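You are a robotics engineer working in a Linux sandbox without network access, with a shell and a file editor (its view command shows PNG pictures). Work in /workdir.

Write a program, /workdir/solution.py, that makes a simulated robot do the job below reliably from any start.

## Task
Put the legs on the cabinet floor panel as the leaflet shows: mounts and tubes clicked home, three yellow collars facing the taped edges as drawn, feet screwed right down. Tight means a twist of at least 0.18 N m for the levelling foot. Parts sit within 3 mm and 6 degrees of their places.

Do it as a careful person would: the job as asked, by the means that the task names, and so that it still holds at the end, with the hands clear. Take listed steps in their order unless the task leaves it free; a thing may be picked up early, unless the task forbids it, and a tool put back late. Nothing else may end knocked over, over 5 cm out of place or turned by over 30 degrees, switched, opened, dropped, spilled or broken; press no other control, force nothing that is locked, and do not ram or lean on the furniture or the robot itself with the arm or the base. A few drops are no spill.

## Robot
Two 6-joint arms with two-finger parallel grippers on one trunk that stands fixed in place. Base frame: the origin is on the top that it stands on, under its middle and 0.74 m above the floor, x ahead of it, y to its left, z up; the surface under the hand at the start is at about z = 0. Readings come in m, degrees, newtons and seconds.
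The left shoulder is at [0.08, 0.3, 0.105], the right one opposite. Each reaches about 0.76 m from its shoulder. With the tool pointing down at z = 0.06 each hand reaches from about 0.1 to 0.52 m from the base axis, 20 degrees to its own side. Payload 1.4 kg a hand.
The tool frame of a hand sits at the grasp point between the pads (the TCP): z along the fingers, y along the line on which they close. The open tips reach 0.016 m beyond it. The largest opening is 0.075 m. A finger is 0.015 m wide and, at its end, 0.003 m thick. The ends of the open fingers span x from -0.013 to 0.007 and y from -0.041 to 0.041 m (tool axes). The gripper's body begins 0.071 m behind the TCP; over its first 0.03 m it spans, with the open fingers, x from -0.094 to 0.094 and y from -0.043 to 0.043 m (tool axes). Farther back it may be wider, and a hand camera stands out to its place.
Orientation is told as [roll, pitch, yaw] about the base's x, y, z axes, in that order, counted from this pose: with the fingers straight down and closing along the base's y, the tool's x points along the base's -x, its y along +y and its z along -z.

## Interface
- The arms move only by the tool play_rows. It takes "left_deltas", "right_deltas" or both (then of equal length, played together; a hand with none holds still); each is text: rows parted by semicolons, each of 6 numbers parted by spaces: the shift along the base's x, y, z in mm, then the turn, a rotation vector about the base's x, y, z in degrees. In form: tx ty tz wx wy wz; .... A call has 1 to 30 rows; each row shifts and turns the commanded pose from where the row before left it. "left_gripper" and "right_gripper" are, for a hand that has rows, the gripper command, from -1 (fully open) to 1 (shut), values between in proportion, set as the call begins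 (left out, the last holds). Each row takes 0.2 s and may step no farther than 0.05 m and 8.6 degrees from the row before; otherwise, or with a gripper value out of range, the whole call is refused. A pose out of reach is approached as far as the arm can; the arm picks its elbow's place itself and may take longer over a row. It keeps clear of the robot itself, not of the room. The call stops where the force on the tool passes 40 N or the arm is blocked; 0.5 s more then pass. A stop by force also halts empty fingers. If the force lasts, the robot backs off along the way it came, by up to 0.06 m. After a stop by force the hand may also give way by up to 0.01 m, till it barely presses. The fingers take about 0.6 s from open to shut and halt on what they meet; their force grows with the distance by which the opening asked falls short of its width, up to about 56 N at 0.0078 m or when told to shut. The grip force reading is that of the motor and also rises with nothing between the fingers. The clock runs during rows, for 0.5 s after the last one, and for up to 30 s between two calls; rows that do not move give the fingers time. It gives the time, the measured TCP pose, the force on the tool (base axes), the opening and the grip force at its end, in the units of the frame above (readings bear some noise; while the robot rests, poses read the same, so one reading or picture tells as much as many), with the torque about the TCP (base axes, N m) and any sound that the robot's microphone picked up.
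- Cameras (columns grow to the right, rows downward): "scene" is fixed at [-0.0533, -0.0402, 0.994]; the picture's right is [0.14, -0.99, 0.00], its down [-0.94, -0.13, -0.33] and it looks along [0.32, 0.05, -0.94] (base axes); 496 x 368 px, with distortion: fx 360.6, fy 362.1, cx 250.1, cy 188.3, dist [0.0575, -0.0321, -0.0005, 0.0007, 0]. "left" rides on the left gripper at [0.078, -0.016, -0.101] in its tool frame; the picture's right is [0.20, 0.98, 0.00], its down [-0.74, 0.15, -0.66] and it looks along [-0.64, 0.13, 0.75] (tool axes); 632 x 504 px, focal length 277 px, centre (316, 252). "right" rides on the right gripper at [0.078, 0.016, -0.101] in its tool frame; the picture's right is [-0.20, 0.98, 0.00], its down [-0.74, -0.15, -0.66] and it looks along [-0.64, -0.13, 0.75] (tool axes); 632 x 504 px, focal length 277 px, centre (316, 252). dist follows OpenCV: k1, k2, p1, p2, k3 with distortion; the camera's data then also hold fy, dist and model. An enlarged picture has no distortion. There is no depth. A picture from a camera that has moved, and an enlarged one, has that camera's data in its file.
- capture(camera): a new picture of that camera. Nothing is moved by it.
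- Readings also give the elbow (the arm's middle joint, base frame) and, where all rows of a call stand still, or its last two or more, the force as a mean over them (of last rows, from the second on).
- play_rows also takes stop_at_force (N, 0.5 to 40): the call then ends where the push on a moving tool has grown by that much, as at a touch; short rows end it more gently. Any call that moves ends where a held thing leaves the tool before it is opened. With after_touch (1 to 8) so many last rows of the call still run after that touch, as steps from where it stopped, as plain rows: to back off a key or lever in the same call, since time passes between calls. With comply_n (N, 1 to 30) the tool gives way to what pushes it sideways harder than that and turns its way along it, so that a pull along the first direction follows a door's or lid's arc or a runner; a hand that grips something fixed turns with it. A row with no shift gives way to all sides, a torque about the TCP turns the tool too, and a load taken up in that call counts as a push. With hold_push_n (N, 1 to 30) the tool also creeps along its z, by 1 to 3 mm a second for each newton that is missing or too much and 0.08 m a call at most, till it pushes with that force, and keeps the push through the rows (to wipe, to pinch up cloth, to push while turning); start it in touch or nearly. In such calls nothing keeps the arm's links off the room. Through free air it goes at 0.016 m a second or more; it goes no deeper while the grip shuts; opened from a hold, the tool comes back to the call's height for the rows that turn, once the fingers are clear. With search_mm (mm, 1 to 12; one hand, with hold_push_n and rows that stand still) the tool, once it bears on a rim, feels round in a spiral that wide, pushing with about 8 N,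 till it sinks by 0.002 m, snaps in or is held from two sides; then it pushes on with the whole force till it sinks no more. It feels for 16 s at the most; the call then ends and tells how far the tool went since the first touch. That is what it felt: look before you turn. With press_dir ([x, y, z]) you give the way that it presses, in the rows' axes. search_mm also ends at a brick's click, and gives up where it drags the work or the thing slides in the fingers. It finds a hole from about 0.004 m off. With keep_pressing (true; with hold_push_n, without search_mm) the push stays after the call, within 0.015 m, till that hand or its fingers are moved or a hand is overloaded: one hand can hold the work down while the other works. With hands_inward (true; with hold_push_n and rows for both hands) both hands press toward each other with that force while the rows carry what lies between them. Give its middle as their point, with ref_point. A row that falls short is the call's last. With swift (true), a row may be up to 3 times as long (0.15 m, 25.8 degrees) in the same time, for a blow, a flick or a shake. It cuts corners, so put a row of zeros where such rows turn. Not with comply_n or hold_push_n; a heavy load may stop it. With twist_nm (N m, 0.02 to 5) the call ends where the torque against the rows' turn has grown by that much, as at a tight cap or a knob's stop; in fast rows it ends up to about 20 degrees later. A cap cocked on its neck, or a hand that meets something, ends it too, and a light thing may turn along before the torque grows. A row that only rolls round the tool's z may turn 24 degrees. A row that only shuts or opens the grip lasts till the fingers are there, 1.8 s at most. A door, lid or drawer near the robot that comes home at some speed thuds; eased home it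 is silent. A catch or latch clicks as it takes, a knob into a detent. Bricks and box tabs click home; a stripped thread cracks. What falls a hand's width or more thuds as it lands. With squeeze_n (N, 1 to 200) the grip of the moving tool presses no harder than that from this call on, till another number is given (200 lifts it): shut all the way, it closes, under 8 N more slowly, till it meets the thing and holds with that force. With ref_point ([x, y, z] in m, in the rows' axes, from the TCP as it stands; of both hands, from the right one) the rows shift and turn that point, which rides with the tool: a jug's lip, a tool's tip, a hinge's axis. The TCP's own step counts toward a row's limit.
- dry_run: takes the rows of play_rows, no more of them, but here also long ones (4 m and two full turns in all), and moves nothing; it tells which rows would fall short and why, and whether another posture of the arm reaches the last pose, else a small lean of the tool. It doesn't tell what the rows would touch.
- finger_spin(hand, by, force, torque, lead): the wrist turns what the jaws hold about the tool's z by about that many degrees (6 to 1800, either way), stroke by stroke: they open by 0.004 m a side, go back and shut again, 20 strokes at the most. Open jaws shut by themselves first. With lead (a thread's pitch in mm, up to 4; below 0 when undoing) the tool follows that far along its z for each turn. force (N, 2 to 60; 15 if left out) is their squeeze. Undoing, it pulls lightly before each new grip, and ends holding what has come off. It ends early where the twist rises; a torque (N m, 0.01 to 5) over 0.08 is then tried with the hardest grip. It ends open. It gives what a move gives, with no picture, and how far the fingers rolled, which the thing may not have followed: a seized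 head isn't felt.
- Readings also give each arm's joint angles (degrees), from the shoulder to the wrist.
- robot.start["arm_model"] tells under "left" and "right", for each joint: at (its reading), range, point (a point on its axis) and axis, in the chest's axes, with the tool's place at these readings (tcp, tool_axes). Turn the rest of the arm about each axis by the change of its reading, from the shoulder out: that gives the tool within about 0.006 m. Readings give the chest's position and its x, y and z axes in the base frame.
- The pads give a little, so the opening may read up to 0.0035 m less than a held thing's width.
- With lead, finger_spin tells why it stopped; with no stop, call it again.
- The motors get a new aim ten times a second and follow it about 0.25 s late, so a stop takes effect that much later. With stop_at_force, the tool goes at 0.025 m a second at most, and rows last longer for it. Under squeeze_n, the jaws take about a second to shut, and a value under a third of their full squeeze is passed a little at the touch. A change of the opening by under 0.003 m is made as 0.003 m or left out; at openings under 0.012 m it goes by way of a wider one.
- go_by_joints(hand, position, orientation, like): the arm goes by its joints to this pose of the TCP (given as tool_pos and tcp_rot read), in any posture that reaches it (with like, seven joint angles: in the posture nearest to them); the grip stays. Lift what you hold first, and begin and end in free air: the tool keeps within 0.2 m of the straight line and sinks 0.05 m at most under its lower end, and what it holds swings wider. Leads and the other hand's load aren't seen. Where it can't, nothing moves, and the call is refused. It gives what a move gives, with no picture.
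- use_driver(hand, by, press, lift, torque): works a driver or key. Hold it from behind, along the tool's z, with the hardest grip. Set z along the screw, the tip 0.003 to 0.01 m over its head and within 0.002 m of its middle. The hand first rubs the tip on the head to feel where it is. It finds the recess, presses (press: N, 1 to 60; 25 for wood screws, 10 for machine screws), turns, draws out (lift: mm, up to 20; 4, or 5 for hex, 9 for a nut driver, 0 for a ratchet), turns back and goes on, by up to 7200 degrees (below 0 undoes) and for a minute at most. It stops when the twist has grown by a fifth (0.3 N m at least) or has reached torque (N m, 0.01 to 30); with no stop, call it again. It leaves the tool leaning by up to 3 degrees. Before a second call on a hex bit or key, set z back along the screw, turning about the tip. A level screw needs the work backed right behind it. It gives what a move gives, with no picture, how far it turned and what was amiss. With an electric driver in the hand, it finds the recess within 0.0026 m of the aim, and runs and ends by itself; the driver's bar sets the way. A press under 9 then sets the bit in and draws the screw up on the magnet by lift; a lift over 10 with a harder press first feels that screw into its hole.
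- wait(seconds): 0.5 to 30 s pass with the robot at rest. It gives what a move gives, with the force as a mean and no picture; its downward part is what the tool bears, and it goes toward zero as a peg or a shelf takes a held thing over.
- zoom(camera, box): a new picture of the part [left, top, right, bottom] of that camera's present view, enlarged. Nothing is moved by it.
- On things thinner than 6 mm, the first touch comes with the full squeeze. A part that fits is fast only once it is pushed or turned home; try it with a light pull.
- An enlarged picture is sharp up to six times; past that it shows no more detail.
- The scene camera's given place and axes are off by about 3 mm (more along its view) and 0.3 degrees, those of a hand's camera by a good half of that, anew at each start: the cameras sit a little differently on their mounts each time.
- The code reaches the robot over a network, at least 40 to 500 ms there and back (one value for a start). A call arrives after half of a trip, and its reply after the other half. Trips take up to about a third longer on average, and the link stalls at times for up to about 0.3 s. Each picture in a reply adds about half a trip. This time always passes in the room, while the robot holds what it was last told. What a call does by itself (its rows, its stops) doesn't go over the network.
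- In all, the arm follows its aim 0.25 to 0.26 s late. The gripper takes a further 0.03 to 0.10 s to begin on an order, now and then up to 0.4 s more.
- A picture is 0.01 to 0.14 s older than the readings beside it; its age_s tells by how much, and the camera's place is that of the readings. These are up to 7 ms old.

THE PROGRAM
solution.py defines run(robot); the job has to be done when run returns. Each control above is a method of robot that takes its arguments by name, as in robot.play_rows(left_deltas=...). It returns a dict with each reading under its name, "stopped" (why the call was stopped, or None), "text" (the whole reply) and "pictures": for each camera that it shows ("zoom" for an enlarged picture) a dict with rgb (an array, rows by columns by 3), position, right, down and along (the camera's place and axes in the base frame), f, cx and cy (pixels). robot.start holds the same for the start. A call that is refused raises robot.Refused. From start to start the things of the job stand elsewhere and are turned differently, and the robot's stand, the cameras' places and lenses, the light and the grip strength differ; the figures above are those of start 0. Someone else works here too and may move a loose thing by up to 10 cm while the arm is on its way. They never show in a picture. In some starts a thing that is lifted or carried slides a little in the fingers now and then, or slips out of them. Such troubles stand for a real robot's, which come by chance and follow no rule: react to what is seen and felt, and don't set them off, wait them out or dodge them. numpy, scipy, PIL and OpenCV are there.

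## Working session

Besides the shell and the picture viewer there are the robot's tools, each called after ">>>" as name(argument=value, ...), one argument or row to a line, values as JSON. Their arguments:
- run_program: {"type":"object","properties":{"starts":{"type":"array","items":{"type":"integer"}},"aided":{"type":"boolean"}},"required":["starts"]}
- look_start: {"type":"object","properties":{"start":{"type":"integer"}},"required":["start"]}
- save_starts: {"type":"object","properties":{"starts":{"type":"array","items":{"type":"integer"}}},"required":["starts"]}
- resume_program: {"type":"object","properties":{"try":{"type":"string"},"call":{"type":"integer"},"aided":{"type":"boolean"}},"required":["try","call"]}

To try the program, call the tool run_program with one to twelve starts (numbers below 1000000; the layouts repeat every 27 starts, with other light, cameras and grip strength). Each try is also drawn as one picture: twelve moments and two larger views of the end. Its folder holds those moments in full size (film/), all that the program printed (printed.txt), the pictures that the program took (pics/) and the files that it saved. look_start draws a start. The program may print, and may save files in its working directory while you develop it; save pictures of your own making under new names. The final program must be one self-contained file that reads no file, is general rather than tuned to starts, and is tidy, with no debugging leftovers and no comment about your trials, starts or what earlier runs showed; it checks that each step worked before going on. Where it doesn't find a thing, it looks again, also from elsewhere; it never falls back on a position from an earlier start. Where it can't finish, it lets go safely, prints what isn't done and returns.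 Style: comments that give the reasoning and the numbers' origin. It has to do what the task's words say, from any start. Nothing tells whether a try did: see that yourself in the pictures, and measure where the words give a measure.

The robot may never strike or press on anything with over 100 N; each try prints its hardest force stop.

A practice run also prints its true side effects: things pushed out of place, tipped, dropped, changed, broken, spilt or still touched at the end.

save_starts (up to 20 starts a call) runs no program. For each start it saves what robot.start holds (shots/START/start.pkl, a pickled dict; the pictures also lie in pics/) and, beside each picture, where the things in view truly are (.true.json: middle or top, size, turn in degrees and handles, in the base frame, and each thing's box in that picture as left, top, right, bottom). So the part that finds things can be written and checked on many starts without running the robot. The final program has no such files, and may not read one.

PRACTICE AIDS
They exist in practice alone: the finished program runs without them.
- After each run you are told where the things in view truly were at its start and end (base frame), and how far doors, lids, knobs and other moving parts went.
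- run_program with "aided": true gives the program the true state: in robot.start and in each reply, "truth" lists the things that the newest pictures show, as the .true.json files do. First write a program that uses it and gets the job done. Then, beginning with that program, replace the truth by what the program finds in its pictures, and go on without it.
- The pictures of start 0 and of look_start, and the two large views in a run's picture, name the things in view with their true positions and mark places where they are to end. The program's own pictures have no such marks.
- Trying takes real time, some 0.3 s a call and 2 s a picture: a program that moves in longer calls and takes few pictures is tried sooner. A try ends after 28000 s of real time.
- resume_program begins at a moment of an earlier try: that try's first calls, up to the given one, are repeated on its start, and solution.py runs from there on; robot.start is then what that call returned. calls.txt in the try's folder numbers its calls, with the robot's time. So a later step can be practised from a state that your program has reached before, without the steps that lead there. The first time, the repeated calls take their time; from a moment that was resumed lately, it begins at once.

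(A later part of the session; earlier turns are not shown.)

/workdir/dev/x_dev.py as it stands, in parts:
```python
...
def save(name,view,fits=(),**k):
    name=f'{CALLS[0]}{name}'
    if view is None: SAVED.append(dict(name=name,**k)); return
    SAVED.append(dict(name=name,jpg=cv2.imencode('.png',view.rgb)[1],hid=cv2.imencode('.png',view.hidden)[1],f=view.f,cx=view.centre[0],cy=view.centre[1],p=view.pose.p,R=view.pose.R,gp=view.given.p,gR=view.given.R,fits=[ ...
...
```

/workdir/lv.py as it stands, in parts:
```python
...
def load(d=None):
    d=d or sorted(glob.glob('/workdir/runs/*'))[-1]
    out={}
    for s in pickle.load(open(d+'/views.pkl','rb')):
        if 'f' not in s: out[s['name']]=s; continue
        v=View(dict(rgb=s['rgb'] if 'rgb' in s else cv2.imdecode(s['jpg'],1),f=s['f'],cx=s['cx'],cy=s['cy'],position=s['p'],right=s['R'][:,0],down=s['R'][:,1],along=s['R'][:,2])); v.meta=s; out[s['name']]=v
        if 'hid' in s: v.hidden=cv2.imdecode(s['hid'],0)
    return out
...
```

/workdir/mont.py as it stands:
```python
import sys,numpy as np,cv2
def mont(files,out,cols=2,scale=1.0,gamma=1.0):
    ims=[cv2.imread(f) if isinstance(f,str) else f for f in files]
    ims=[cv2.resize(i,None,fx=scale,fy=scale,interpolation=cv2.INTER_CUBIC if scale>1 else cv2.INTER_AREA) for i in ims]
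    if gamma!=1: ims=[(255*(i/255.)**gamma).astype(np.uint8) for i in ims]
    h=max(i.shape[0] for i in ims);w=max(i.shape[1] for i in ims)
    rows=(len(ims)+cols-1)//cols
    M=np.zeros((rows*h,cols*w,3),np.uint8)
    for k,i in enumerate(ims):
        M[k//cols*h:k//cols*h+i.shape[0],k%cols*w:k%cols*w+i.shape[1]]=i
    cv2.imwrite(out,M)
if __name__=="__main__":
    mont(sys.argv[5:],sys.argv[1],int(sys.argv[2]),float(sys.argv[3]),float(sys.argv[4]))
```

```bash
cd /workdir; for s in 2 3 5 7 9 18; do echo == $s; grep "DROP\|TROUBLE\|Traceback\|Error\|^end\|^@\|^T " runs/047_start$s/log.txt | cut -c1-230; done; cat cv.py ld.py lv.py; ls runs/047_start3
```

```text
== 2
DROP mount 0.04 [170.72 433.76  36.98]
TROUBLE stopped in row 7 (left hand): the held thing left the tool; the commanded pose is now the measured one
DROP mount 0.06 [308.07 425.49  34.97]
DROP mount 0.1 [185.15 339.82  35.9 ]
DROP collar 0.08 [388.44 314.91  21.57]
DROP collar 0.1 [472.16 322.51  17.5 ]
DROP collar 0.1 [456.84 422.67  22.08]
DROP foot 0.06 [  88.17 -105.06   34.55]
DROP foot 0.04 [186.43 -67.74  35.26]
DROP foot 0.14 [286.85 -70.33  36.16]
DROP tube 0.08 [376.39 -55.87  90.26]
DROP tube 0.04 [471.06 -64.87  90.97]
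@ 244 cpu 26 real 331
end 304 cpu 29 real 407
== 3
DROP mount 0.06 [211.87 278.62  34.07]
DROP mount 0.06 [317.94 325.46  33.73]
DROP mount 0.08 [311.87 242.72  34.61]
DROP collar 0.06 [417.36 244.64  22.02]
DROP collar 0.04 [490.36 235.74  21.41]
DROP collar 0.1 [443.27 346.26  19.26]
TROUBLE a foot isn't where it was
DROP foot 0.06 [ 306.55 -166.45   35.36]
DROP foot 0.08 [ 206.29 -230.67   34.92]
TROUBLE the left hand is held up 22 mm short
DROP tube 0.08 [ 384.53 -161.15   93.04]
DROP tube 0.04 [ 470.42 -147.7    90.74]
@ 218 cpu 26 real 301
T {'name': 'cabinet floor panel', 'centre': [0.35, 0.036, 0.009], 'size': [0.264, 0.266, 0.018], 'yaw': -88.0, 'tilt': 0, 'foot_top_z': [0.0, 0.018]}
T {'name': 'plinth collar', 'centre': [0.416, 0.246, 0.012], 'size': [0.042, 0.048, 0.024], 'yaw': -73.0, 'tilt': 0, 'foot_top_z': [0.0, 0.024]}
T {'name': 'plinth collar', 'centre': [0.46, 0.363, 0.024], 'size': [0.042, 0.048, 0.024], 'yaw': -162.0, 'tilt': 90, 'foot_top_z': [0.0, 0.048]}
T {'name': 'plinth collar', 'centre': [0.484, 0.233, 0.012], 'size': [0.042, 0.048, 0.024], 'yaw': 29.0, 'tilt': 0, 'foot_top_z': [0.0, 0.024]}
T {'name': 'leg mount', 'centre': [0.123, 0.195, 0.018], 'size': [0.058, 0.058, 0.035], 'yaw': -97.0, 'tilt': 0, 'foot_top_z': [0.0, 0.035]}
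T {'name': 'leg tube', 'centre': [0.441, -0.128, 0.027], 'size': [0.042, 0.042, 0.104], 'yaw': -32.0, 'tilt': 79, 'foot_top_z': [-0.012, 0.066]}
T {'name': 'levelling foot', 'centre': [0.184, -0.058, 0.021], 'size': [0.054, 0.054, 0.041], 'yaw': -61.0, 'tilt': 0, 'foot_top_z': [0.0, 0.041]}
T {'name': 'leg mount', 'centre': [0.19, 0.273, 0.018], 'size': [0.058, 0.058, 0.035], 'yaw': -112.0, 'tilt': 0, 'foot_top_z': [0.0, 0.035]}
T {'name': 'leg tube', 'centre': [0.393, -0.256, 0.052], 'size': [0.042, 0.042, 0.104], 'yaw': -94.0, 'tilt': 0, 'foot_top_z': [0.0, 0.104]}
T {'name': 'levelling foot', 'centre': [0.208, -0.228, 0.021], 'size': [0.054, 0.054, 0.041], 'yaw': -105.0, 'tilt': 0, 'foot_top_z': [0.0, 0.041]}
T {'name': 'leg mount', 'centre': [0.253, 0.266, 0.027], 'size': [0.058, 0.058, 0.035], 'yaw': -28.0, 'tilt': 106, 'foot_top_z': [-0.006, 0.059]}
T {'name': 'leg tube', 'centre': [0.482, -0.175, 0.052], 'size': [0.042, 0.042, 0.104], 'yaw': -91.0, 'tilt': 0, 'foot_top_z': [0.0, 0.104]}
T {'name': 'levelling foot', 'centre': [0.304, -0.166, 0.021], 'size': [0.054, 0.054, 0.041], 'yaw': -91.0, 'tilt': 0, 'foot_top_z': [0.0, 0.041]}
T {'name': 'leg mount', 'centre': [0.301, 0.325, 0.018], 'size': [0.058, 0.058, 0.035], 'yaw': -73.0, 'tilt': 0, 'foot_top_z': [0.0, 0.035]}
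T {'name': 'leg tube', 'centre': [0.497, -0.228, 0.052], 'size': [0.042, 0.042, 0.104], 'yaw': -75.0, 'tilt': 0, 'foot_top_z': [0.0, 0.104]}
T {'name': 'levelling foot', 'centre': [0.305, -0.257, 0.021], 'size': [0.054, 0.054, 0.041], 'yaw': -87.0, 'tilt': 0, 'foot_top_z': [0.0, 0.041]}
end 278 cpu 29 real 375
== 5
DROP mount 0.08 [227.83 443.5   36.69]
DROP mount 0.08 [178.94 347.72  35.87]
DROP mount 0.14 [287.92 353.62  34.36]
DROP collar 0.08 [489.54 344.05  21.56]
DROP collar 0.04 [402.57 337.19  22.89]
DROP collar 0.14 [410.53 447.91  19.8 ]
DROP foot 0.04 [133.59 -24.07  35.3 ]
DROP foot 0.08 [ 213.12 -169.53   36.15]
DROP foot 0.06 [ 290.86 -141.57   37.68]
DROP tube 0.08 [391.68 -49.54  90.78]
DROP tube 0.08 [ 393.65 -129.94   91.26]
@ 213 cpu 25 real 323
T {'name': 'cabinet floor panel', 'centre': [0.328, 0.134, 0.009], 'size': [0.264, 0.266, 0.018], 'yaw': -87.0, 'tilt': 0, 'foot_top_z': [0.0, 0.018]}
T {'name': 'plinth collar', 'centre': [0.397, 0.343, 0.012], 'size': [0.042, 0.048, 0.024], 'yaw': -83.0, 'tilt': 0, 'foot_top_z': [0.0, 0.024]}
T {'name': 'plinth collar', 'centre': [0.412, 0.46, 0.021], 'size': [0.042, 0.048, 0.024], 'yaw': -54.0, 'tilt': 90, 'foot_top_z': [-0.001, 0.043]}
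T {'name': 'plinth collar', 'centre': [0.503, 0.348, 0.012], 'size': [0.042, 0.048, 0.024], 'yaw': -26.0, 'tilt': 0, 'foot_top_z': [0.0, 0.024]}
T {'name': 'leg mount', 'centre': [0.18, 0.35, 0.018], 'size': [0.058, 0.058, 0.035], 'yaw': -104.0, 'tilt': 0, 'foot_top_z': [0.0, 0.035]}
T {'name': 'leg tube', 'centre': [0.455, -0.032, 0.021], 'size': [0.042, 0.042, 0.104], 'yaw': -71.0, 'tilt': 87, 'foot_top_z': [-0.011, 0.052]}
T {'name': 'levelling foot', 'centre': [0.13, -0.019, 0.021], 'size': [0.054, 0.054, 0.041], 'yaw': -111.0, 'tilt': 0, 'foot_top_z': [0.0, 0.041]}
T {'name': 'leg mount', 'centre': [0.216, 0.434, 0.018], 'size': [0.058, 0.058, 0.035], 'yaw': -98.0, 'tilt': 0, 'foot_top_z': [0.0, 0.035]}
T {'name': 'leg tube', 'centre': [0.383, -0.067, 0.021], 'size': [0.042, 0.042, 0.104], 'yaw': -10.0, 'tilt': 87, 'foot_top_z': [-0.008, 0.049]}
T {'name': 'levelling foot', 'centre': [0.216, -0.151, 0.02], 'size': [0.054, 0.054, 0.041], 'yaw': -76.0, 'tilt': 61, 'foot_top_z': [-0.023, 0.063]}
T {'name': 'leg mount', 'centre': [0.285, 0.356, 0.018], 'size': [0.058, 0.058, 0.035], 'yaw': -100.0, 'tilt': 0, 'foot_top_z': [0.0, 0.035]}
T {'name': 'leg tube', 'centre': [0.462, -0.067, 0.052], 'size': [0.042, 0.042, 0.104], 'yaw': -90.0, 'tilt': 0, 'foot_top_z': [0.0, 0.104]}
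T {'name': 'levelling foot', 'centre': [0.291, -0.055, 0.021], 'size': [0.054, 0.054, 0.041], 'yaw': -86.0, 'tilt': 0, 'foot_top_z': [0.0, 0.041]}
T {'name': 'leg mount', 'centre': [0.321, 0.448, 0.018], 'size': [0.058, 0.058, 0.035], 'yaw': -88.0, 'tilt': 0, 'foot_top_z': [0.0, 0.035]}
T {'name': 'leg tube', 'centre': [0.454, -0.126, 0.052], 'size': [0.042, 0.042, 0.104], 'yaw': -102.0, 'tilt': 0, 'foot_top_z': [0.0, 0.104]}
T {'name': 'levelling foot', 'centre': [0.297, -0.154, 0.02], 'size': [0.054, 0.054, 0.041], 'yaw': -101.0, 'tilt': 61, 'foot_top_z': [-0.02, 0.061]}
end 273 cpu 28 real 402
== 7
DROP mount 0.1 [174.76 439.46  33.86]
DROP mount 0.06 [293.08 335.56  33.95]
DROP mount 0.08 [276.73 443.19  33.93]
DROP collar 0.04 [380.92 331.85  20.91]
DROP collar 0.14 [461.19 425.1   19.68]
DROP collar 0.04 [496.46 362.71  16.52]
DROP foot 0.1 [253.78 -48.52  35.13]
DROP foot 0.04 [ 306.98 -154.07   33.24]
DROP foot 0.06 [105.41   9.11  32.48]
DROP tube 0.08 [ 395.99 -116.94   91.33]
TROUBLE a tube isn't where it was
Traceback (most recent call last):
ValueError: list.remove(x): x not in list
end 216 cpu 26 real 316
== 9
DROP mount 0.1 [207.75 306.95  34.82]
DROP mount 0.06 [329.4  244.54  34.  ]
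DROP mount 0.1 [304.   346.11  33.62]
DROP collar 0.06 [474.43 325.24  20.4 ]
DROP collar 0.14 [489.72 262.62  21.5 ]
DROP collar 0.14 [431.35 239.17  24.15]
DROP foot 0.06 [ 128.81 -139.67   33.41]
TROUBLE a foot isn't where it was
DROP foot 0.04 [ 303.74 -146.14   34.64]
TROUBLE a foot isn't where it was
DROP tube 0.08 [ 386.12 -157.05   90.84]
TROUBLE a tube isn't where it was
DROP tube 0.1 [ 395.73 -245.81   90.  ]
@ 257 cpu 41 real 374
T {'name': 'cabinet floor panel', 'centre': [0.365, 0.04, 0.009], 'size': [0.264, 0.266, 0.018], 'yaw': -85.0, 'tilt': 0, 'foot_top_z': [0.0, 0.018]}
T {'name': 'plinth collar', 'centre': [0.469, 0.186, 0.02], 'size': [0.042, 0.048, 0.024], 'yaw': -30.0, 'tilt': 165, 'foot_top_z': [0.0, 0.04]}
T {'name': 'plinth collar', 'centre': [0.416, 0.345, 0.024], 'size': [0.042, 0.048, 0.024], 'yaw': -153.0, 'tilt': 90, 'foot_top_z': [0.0, 0.048]}
T {'name': 'plinth collar', 'centre': [0.496, 0.249, 0.012], 'size': [0.042, 0.048, 0.024], 'yaw': 48.0, 'tilt': 0, 'foot_top_z': [0.0, 0.024]}
T {'name': 'leg mount', 'centre': [0.127, 0.145, 0.018], 'size': [0.058, 0.058, 0.035], 'yaw': -105.0, 'tilt': 0, 'foot_top_z': [0.0, 0.035]}
T {'name': 'leg tube', 'centre': [0.431, -0.217, 0.021], 'size': [0.042, 0.042, 0.104], 'yaw': 43.0, 'tilt': 95, 'foot_top_z': [-0.012, 0.055]}
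T {'name': 'levelling foot', 'centre': [0.128, -0.14, 0.021], 'size': [0.054, 0.054, 0.041], 'yaw': -94.0, 'tilt': 0, 'foot_top_z': [0.0, 0.041]}
T {'name': 'leg mount', 'centre': [0.23, 0.244, 0.018], 'size': [0.058, 0.058, 0.035], 'yaw': -107.0, 'tilt': 0, 'foot_top_z': [0.0, 0.035]}
T {'name': 'leg tube', 'centre': [0.48, -0.237, 0.052], 'size': [0.042, 0.042, 0.104], 'yaw': -44.0, 'tilt': 90, 'foot_top_z': [0.024, 0.081]}
T {'name': 'levelling foot', 'centre': [0.211, -0.192, 0.021], 'size': [0.054, 0.054, 0.041], 'yaw': -72.0, 'tilt': 0, 'foot_top_z': [0.0, 0.041]}
T {'name': 'leg mount', 'centre': [0.319, 0.254, 0.018], 'size': [0.058, 0.058, 0.035], 'yaw': -90.0, 'tilt': 0, 'foot_top_z': [0.0, 0.035]}
T {'name': 'leg tube', 'centre': [0.465, -0.144, 0.052], 'size': [0.042, 0.042, 0.104], 'yaw': -84.0, 'tilt': 0, 'foot_top_z': [0.0, 0.104]}
T {'name': 'levelling foot', 'centre': [0.301, -0.149, 0.021], 'size': [0.054, 0.054, 0.041], 'yaw': -90.0, 'tilt': 0, 'foot_top_z': [0.0, 0.041]}
T {'name': 'leg mount', 'centre': [0.305, 0.35, 0.018], 'size': [0.058, 0.058, 0.035], 'yaw': -94.0, 'tilt': 0, 'foot_top_z': [0.0, 0.035]}
T {'name': 'leg tube', 'centre': [0.548, -0.241, 0.02], 'size': [0.042, 0.042, 0.104], 'yaw': -111.0, 'tilt': 87, 'foot_top_z': [-0.012, 0.052]}
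T {'name': 'levelling foot', 'centre': [0.284, -0.231, 0.021], 'size': [0.054, 0.054, 0.041], 'yaw': -91.0, 'tilt': 0, 'foot_top_z': [0.0, 0.041]}
end 317 cpu 44 real 446
== 18
DROP mount 0.1 [324.31 236.7   34.9 ]
TROUBLE a mount isn't where it was
Traceback (most recent call last):
TypeError: 'NoneType' object is not subscriptable
end 96 cpu 16 real 170
import lv,sys,numpy as np,cv2
from mont import mont
d,tag=sys.argv[1:3]; P=np.array(list(map(float,sys.argv[3:6]))); R=float(sys.argv[6]) if len(sys.argv)>6 else .11
V=lv.load('runs/'+d); ims=[]
for n,v in V.items():
    if n.startswith(tag) and isinstance(v,lv.View) and v.depth(P)>0.05 and v.inside(v.project(P)):
        u=v.project(P); im=lv.bgr(v,name=False); r=int(R*v.scale(P))
        c=cv2.resize(cv2.getRectSubPix(im,(2*r,2*r),(float(u[0]),float(u[1]))),(260,260)); cv2.putText(c,n,(5,22),0,.6,(0,0,255),2); ims.append(c)
mont(ims[:18],'v/a.png',6,1.0)
from lv import *
exec(open('/workdir/dev/x_dev.py').read().split('def checkpoint')[0].split('def plain')[1].join(['def plain','']))
def job_at(d,call):
    S=[p for p in pickle.load(open(f'/workdir/runs/{d}/points.pkl','rb')) if p[0]>=call][0][1]
    j=unplain(S); j.bench.worked_out={}; j.bench.clutter=j.bench.clutter.astype(np.float32)
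    return j
import pickle,glob,sys
for f in sorted(glob.glob('/workdir/dev/[a-j]_*.py')): exec(open(f).read())
from mont import mont
np.set_printoptions(precision=2,suppress=True,linewidth=170)
def load(d=None):
    d=d or sorted(glob.glob('/workdir/runs/*'))[-1]
    out={}
    for s in pickle.load(open(d+'/views.pkl','rb')):
        if 'f' not in s: out[s['name']]=s; continue
        v=View(dict(rgb=s['rgb'] if 'rgb' in s else cv2.imdecode(s['jpg'],1),f=s['f'],cx=s['cx'],cy=s['cy'],position=s['p'],right=s['R'][:,0],down=s['R'][:,1],along=s['R'][:,2])); v.meta=s; out[s['name']]=v
        if 'hid' in s: v.hidden=cv2.imdecode(s['hid'],0)
    return out
def bgr(v,gamma=0.55,flip=False,name=True):
    im=(255*(v.rgb[:,:,::-1]/255.)**gamma).astype(np.uint8).copy()
    for solids,p,R in v.meta.get('fits',()):
        P=Pose(p,R)
        for u in v.project(P(outline(v,solids,P)[0])): cv2.circle(im,(int(u[0]*8),int(u[1]*8)),5,(0,0,255) if v.hidden[int(u[1]),int(u[0])]==0 else (255,120,0),-1,cv2.LINE_AA,3)
    if flip: im=im[::-1,::-1].copy()
    if name: cv2.putText(im,v.meta['name'],(5,22),0,.7,(0,0,255),2)
    return im
KINDS={'leg mount':'mount','leg tube':'tube','plinth collar':'collar','levelling foot':'foot'}
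def truth_parts(truth,panel=None):
    T=[t for t in truth if 'panel' in t['name']][0]; tp=flat_pose(*T['centre'][:2],.018,T['yaw']+90)
    M=panel*tp.inv() if panel is not None else Pose(); out=[]
    for t in truth:
        if t['name'] in KINDS:
            k=KINDS[t['name']]; P=flat_pose(*t['centre'][:2],t['foot_top_z'][0],t['yaw']+90)
            if k=='collar': P=P.shifted(P.R[:,0]*.0067)
            out.append((k,M*P))
    return M*tp,out
def survey_data(d):
    V=load(d); S=pickle.load(open(d+'/state.pkl','rb')); panel=Pose(*S['panel'])
    c=V['scene_close']; fix=match_holes(c,panel,.02)[0]*c.pose.inv()
    for n,v in V.items():
        if n.startswith('scene'): v.pose=fix*v.pose
        v.hidden=cover(v,v.meta['block'],3)
    return V,S,panel
def log(*a): pass
def save(*a,**k): pass
if __name__=="__main__":
    V=load(sorted(glob.glob('/workdir/runs/'+sys.argv[1]+'*'))[-1]); pat=sys.argv[4] if len(sys.argv)>4 else ''
    mont([bgr(v,flip=v.rgb.shape[0]>400) for n,v in V.items() if isinstance(v,View) and re.search(pat,n)],'v/a.png',int(sys.argv[2]),float(sys.argv[3]))
calls.txt
film
film.png
log.txt
pics
points.pkl
printed.txt
solution.py
views.pkl
```

```bash
cd /workdir; grep -A22 Traceback runs/047_start18/log.txt | cut -c1-200; grep -A14 Traceback runs/047_start7/log.txt | cut -c1-200; python3 lv.py 047_start9 4 0.62 'survey'; python3 - <<'E'
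from ld import *
V=load('runs/047_start9'); print([n for n in V if 'survey' in n])
E
```

```text
Traceback (most recent call last):
  File "solution.py", line 2042, in run
    if RESUME is None: return plain_run(robot)
                              ~~~~~~~~~^^^^^^^
  File "solution.py", line 2069, in plain_run
    if n and drop(job,part,rng.choice([.04,.06,.08,.1,.14]),rng): n-=1
             ~~~~^^^^^^^^^^^^^^^^^^^^^^^^^^^^^^^^^^^^^^^^^^^^^^^
  File "solution.py", line 2059, in drop
    arm.follow(qs[:-3]); arm.part=None; b.loose.remove(part)
    ~~~~~~~~~~^^^^^^^^^
  File "solution.py", line 681, in follow
    self.play(self.twists_through([self.posture()] + postures) + [STILL], gap)
              ~~~~~~~~~~~~~~~~~~~^^^^^^^^^^^^^^^^^^^^^^^^^^^^^
  File "solution.py", line 675, in twists_through
    poses = [self.kin.forward(q)[0] for q in postures]
             ~~~~~~~~~~~~~~~~^^^
  File "solution.py", line 170, in forward
    R = R @ rot(self.axes[i] * (q[i] - self.q0[i]))
                                ~^^^
TypeError: 'NoneType' object is not subscriptable

end 96 cpu 16 real 170
Traceback (most recent call last):
  File "solution.py", line 2042, in run
    if RESUME is None: return plain_run(robot)
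                              ~~~~~~~~~^^^^^^^
  File "solution.py", line 2069, in plain_run
    if n and drop(job,part,rng.choice([.04,.06,.08,.1,.14]),rng): n-=1
             ~~~~^^^^^^^^^^^^^^^^^^^^^^^^^^^^^^^^^^^^^^^^^^^^^^^
  File "solution.py", line 2057, in drop
    arm=job.arms[a]; job.take_turn(arm); job.pick(arm,part,grasp_on(part.kind,TURNS[k],LEANS[l]))
                                         ~~~~~~~~^^^^^^^^^^^^^^^^^^^^^^^^^^^^^^^^^^^^^^^^^^^^^^^^
  File "solution.py", line 1574, in pick
    self.sight_loose(arm, part)
    ~~~~~~~~~~~~~~~~^^^^^^^^^^^
  File "solution.py", line 1556, in sight_loose
    bench.loose.remove(part)
['102survey0', '102survey1', '102survey2', '102survey3', '102survey4', '102survey5', '102survey6', '102survey7', '102survey8', '102survey9', '102survey10', '102survey11', '102survey12', '102survey13', '102survey14', '102survey15', '102survey16', '102survey17', '102survey18', '102survey19', '102survey20', '102survey21', '102survey22', '102survey23', '102survey24', '102survey25', '102survey26', '102survey27', '102survey28', '102survey29', '102survey30', '102survey31', '102survey32', '102survey33', '102survey34', '102survey35', '102survey36', '102survey37', '102survey38', '102survey39', '102survey40', '102survey41', '102survey42', '102survey43', '102survey44', '102survey45', '102survey46', '102survey47', '316survey0', '316survey1', '316survey2', '316survey3', '316survey4', '316survey5', '316survey6', '316survey7', '316survey8', '316survey9', '316survey10', '316survey11', '316survey12', '316survey13', '316survey14', '316survey15', '316survey16', '316survey17', '316survey18', '316survey19', '316survey20', '316survey21', '316survey22', '316survey23', '316survey24', '316survey25', '316survey26', '316survey27', '316survey28', '316survey29', '316survey30',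 '316survey31']
```

```bash
cd /workdir; python3 cv.py 047_start9 316survey 0.46 0.26 0.02 0.13; cp v/a.png v/b.png; python3 cv.py 047_start9 316survey 0.48 -0.21 0.02 0.13
```

```text
(no output)
```

View /workdir/v/b.png

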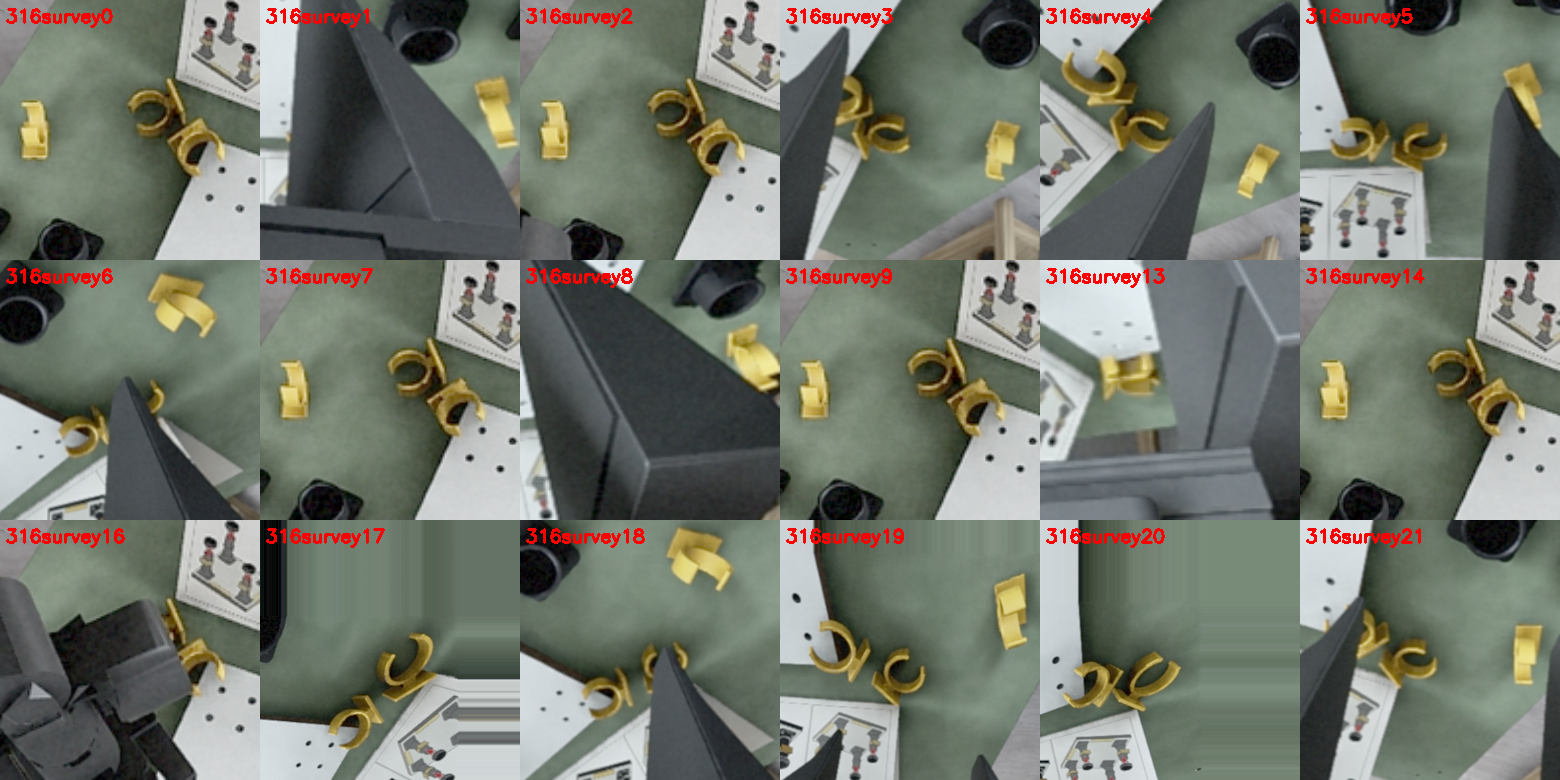

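View /workdir/v/a.png

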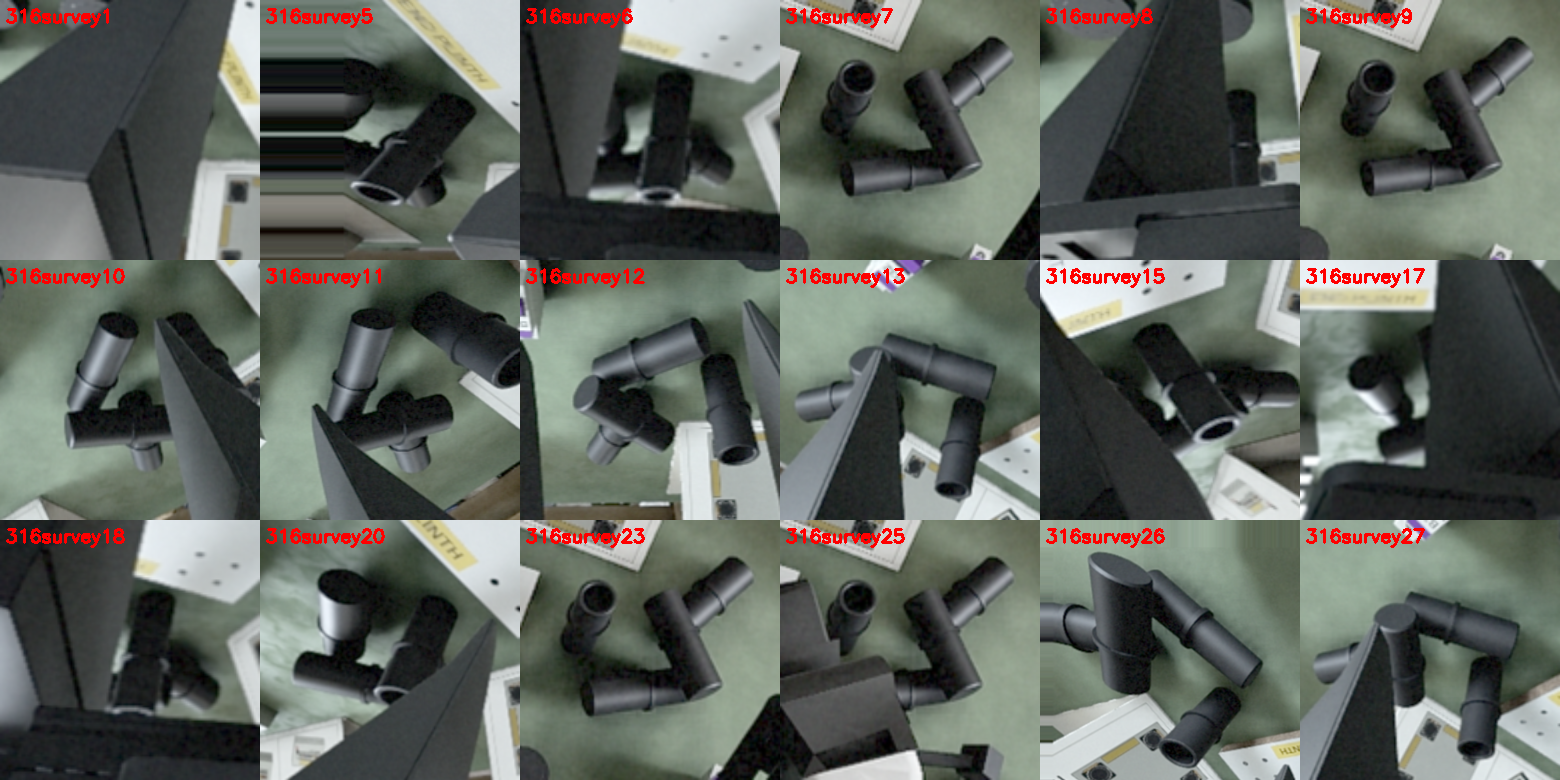

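```bash
cd /workdir; cp -r dev old/dev_1630; python3 cv.py 047_start5 272survey 0.412 0.46 0.02 0.06; cp v/a.png v/b.png; python3 cv.py 047_start3 277survey 0.253 0.266 0.02 0.07; python3 - <<'E'
from PIL import Image
a=Image.open('/workdir/v/a.png');b=Image.open('/workdir/v/b.png')
c=Image.new('RGB',(1560,1040));c.paste(b.crop((0,0,1560,520)),(0,0));c.paste(a.crop((0,0,1560,520)),(0,520));c.save('/workdir/v/a.png')
E
cat ed.py
```

```text
def sub(f,a,b):
    f='/workdir/dev/'+f+'.py'; s=open(f).read(); assert s.count(a)==1,(f,s.count(a),a); open(f,'w').write(s.replace(a,b))
def between(f,a,b,new):
    f='/workdir/dev/'+f+'.py'; s=open(f).read(); assert s.count(a)==1,(f,s.count(a),a); i=s.index(a); j=s.index(b,i+1) if b else len(s); open(f,'w').write(s[:i]+new+s[j:])
```

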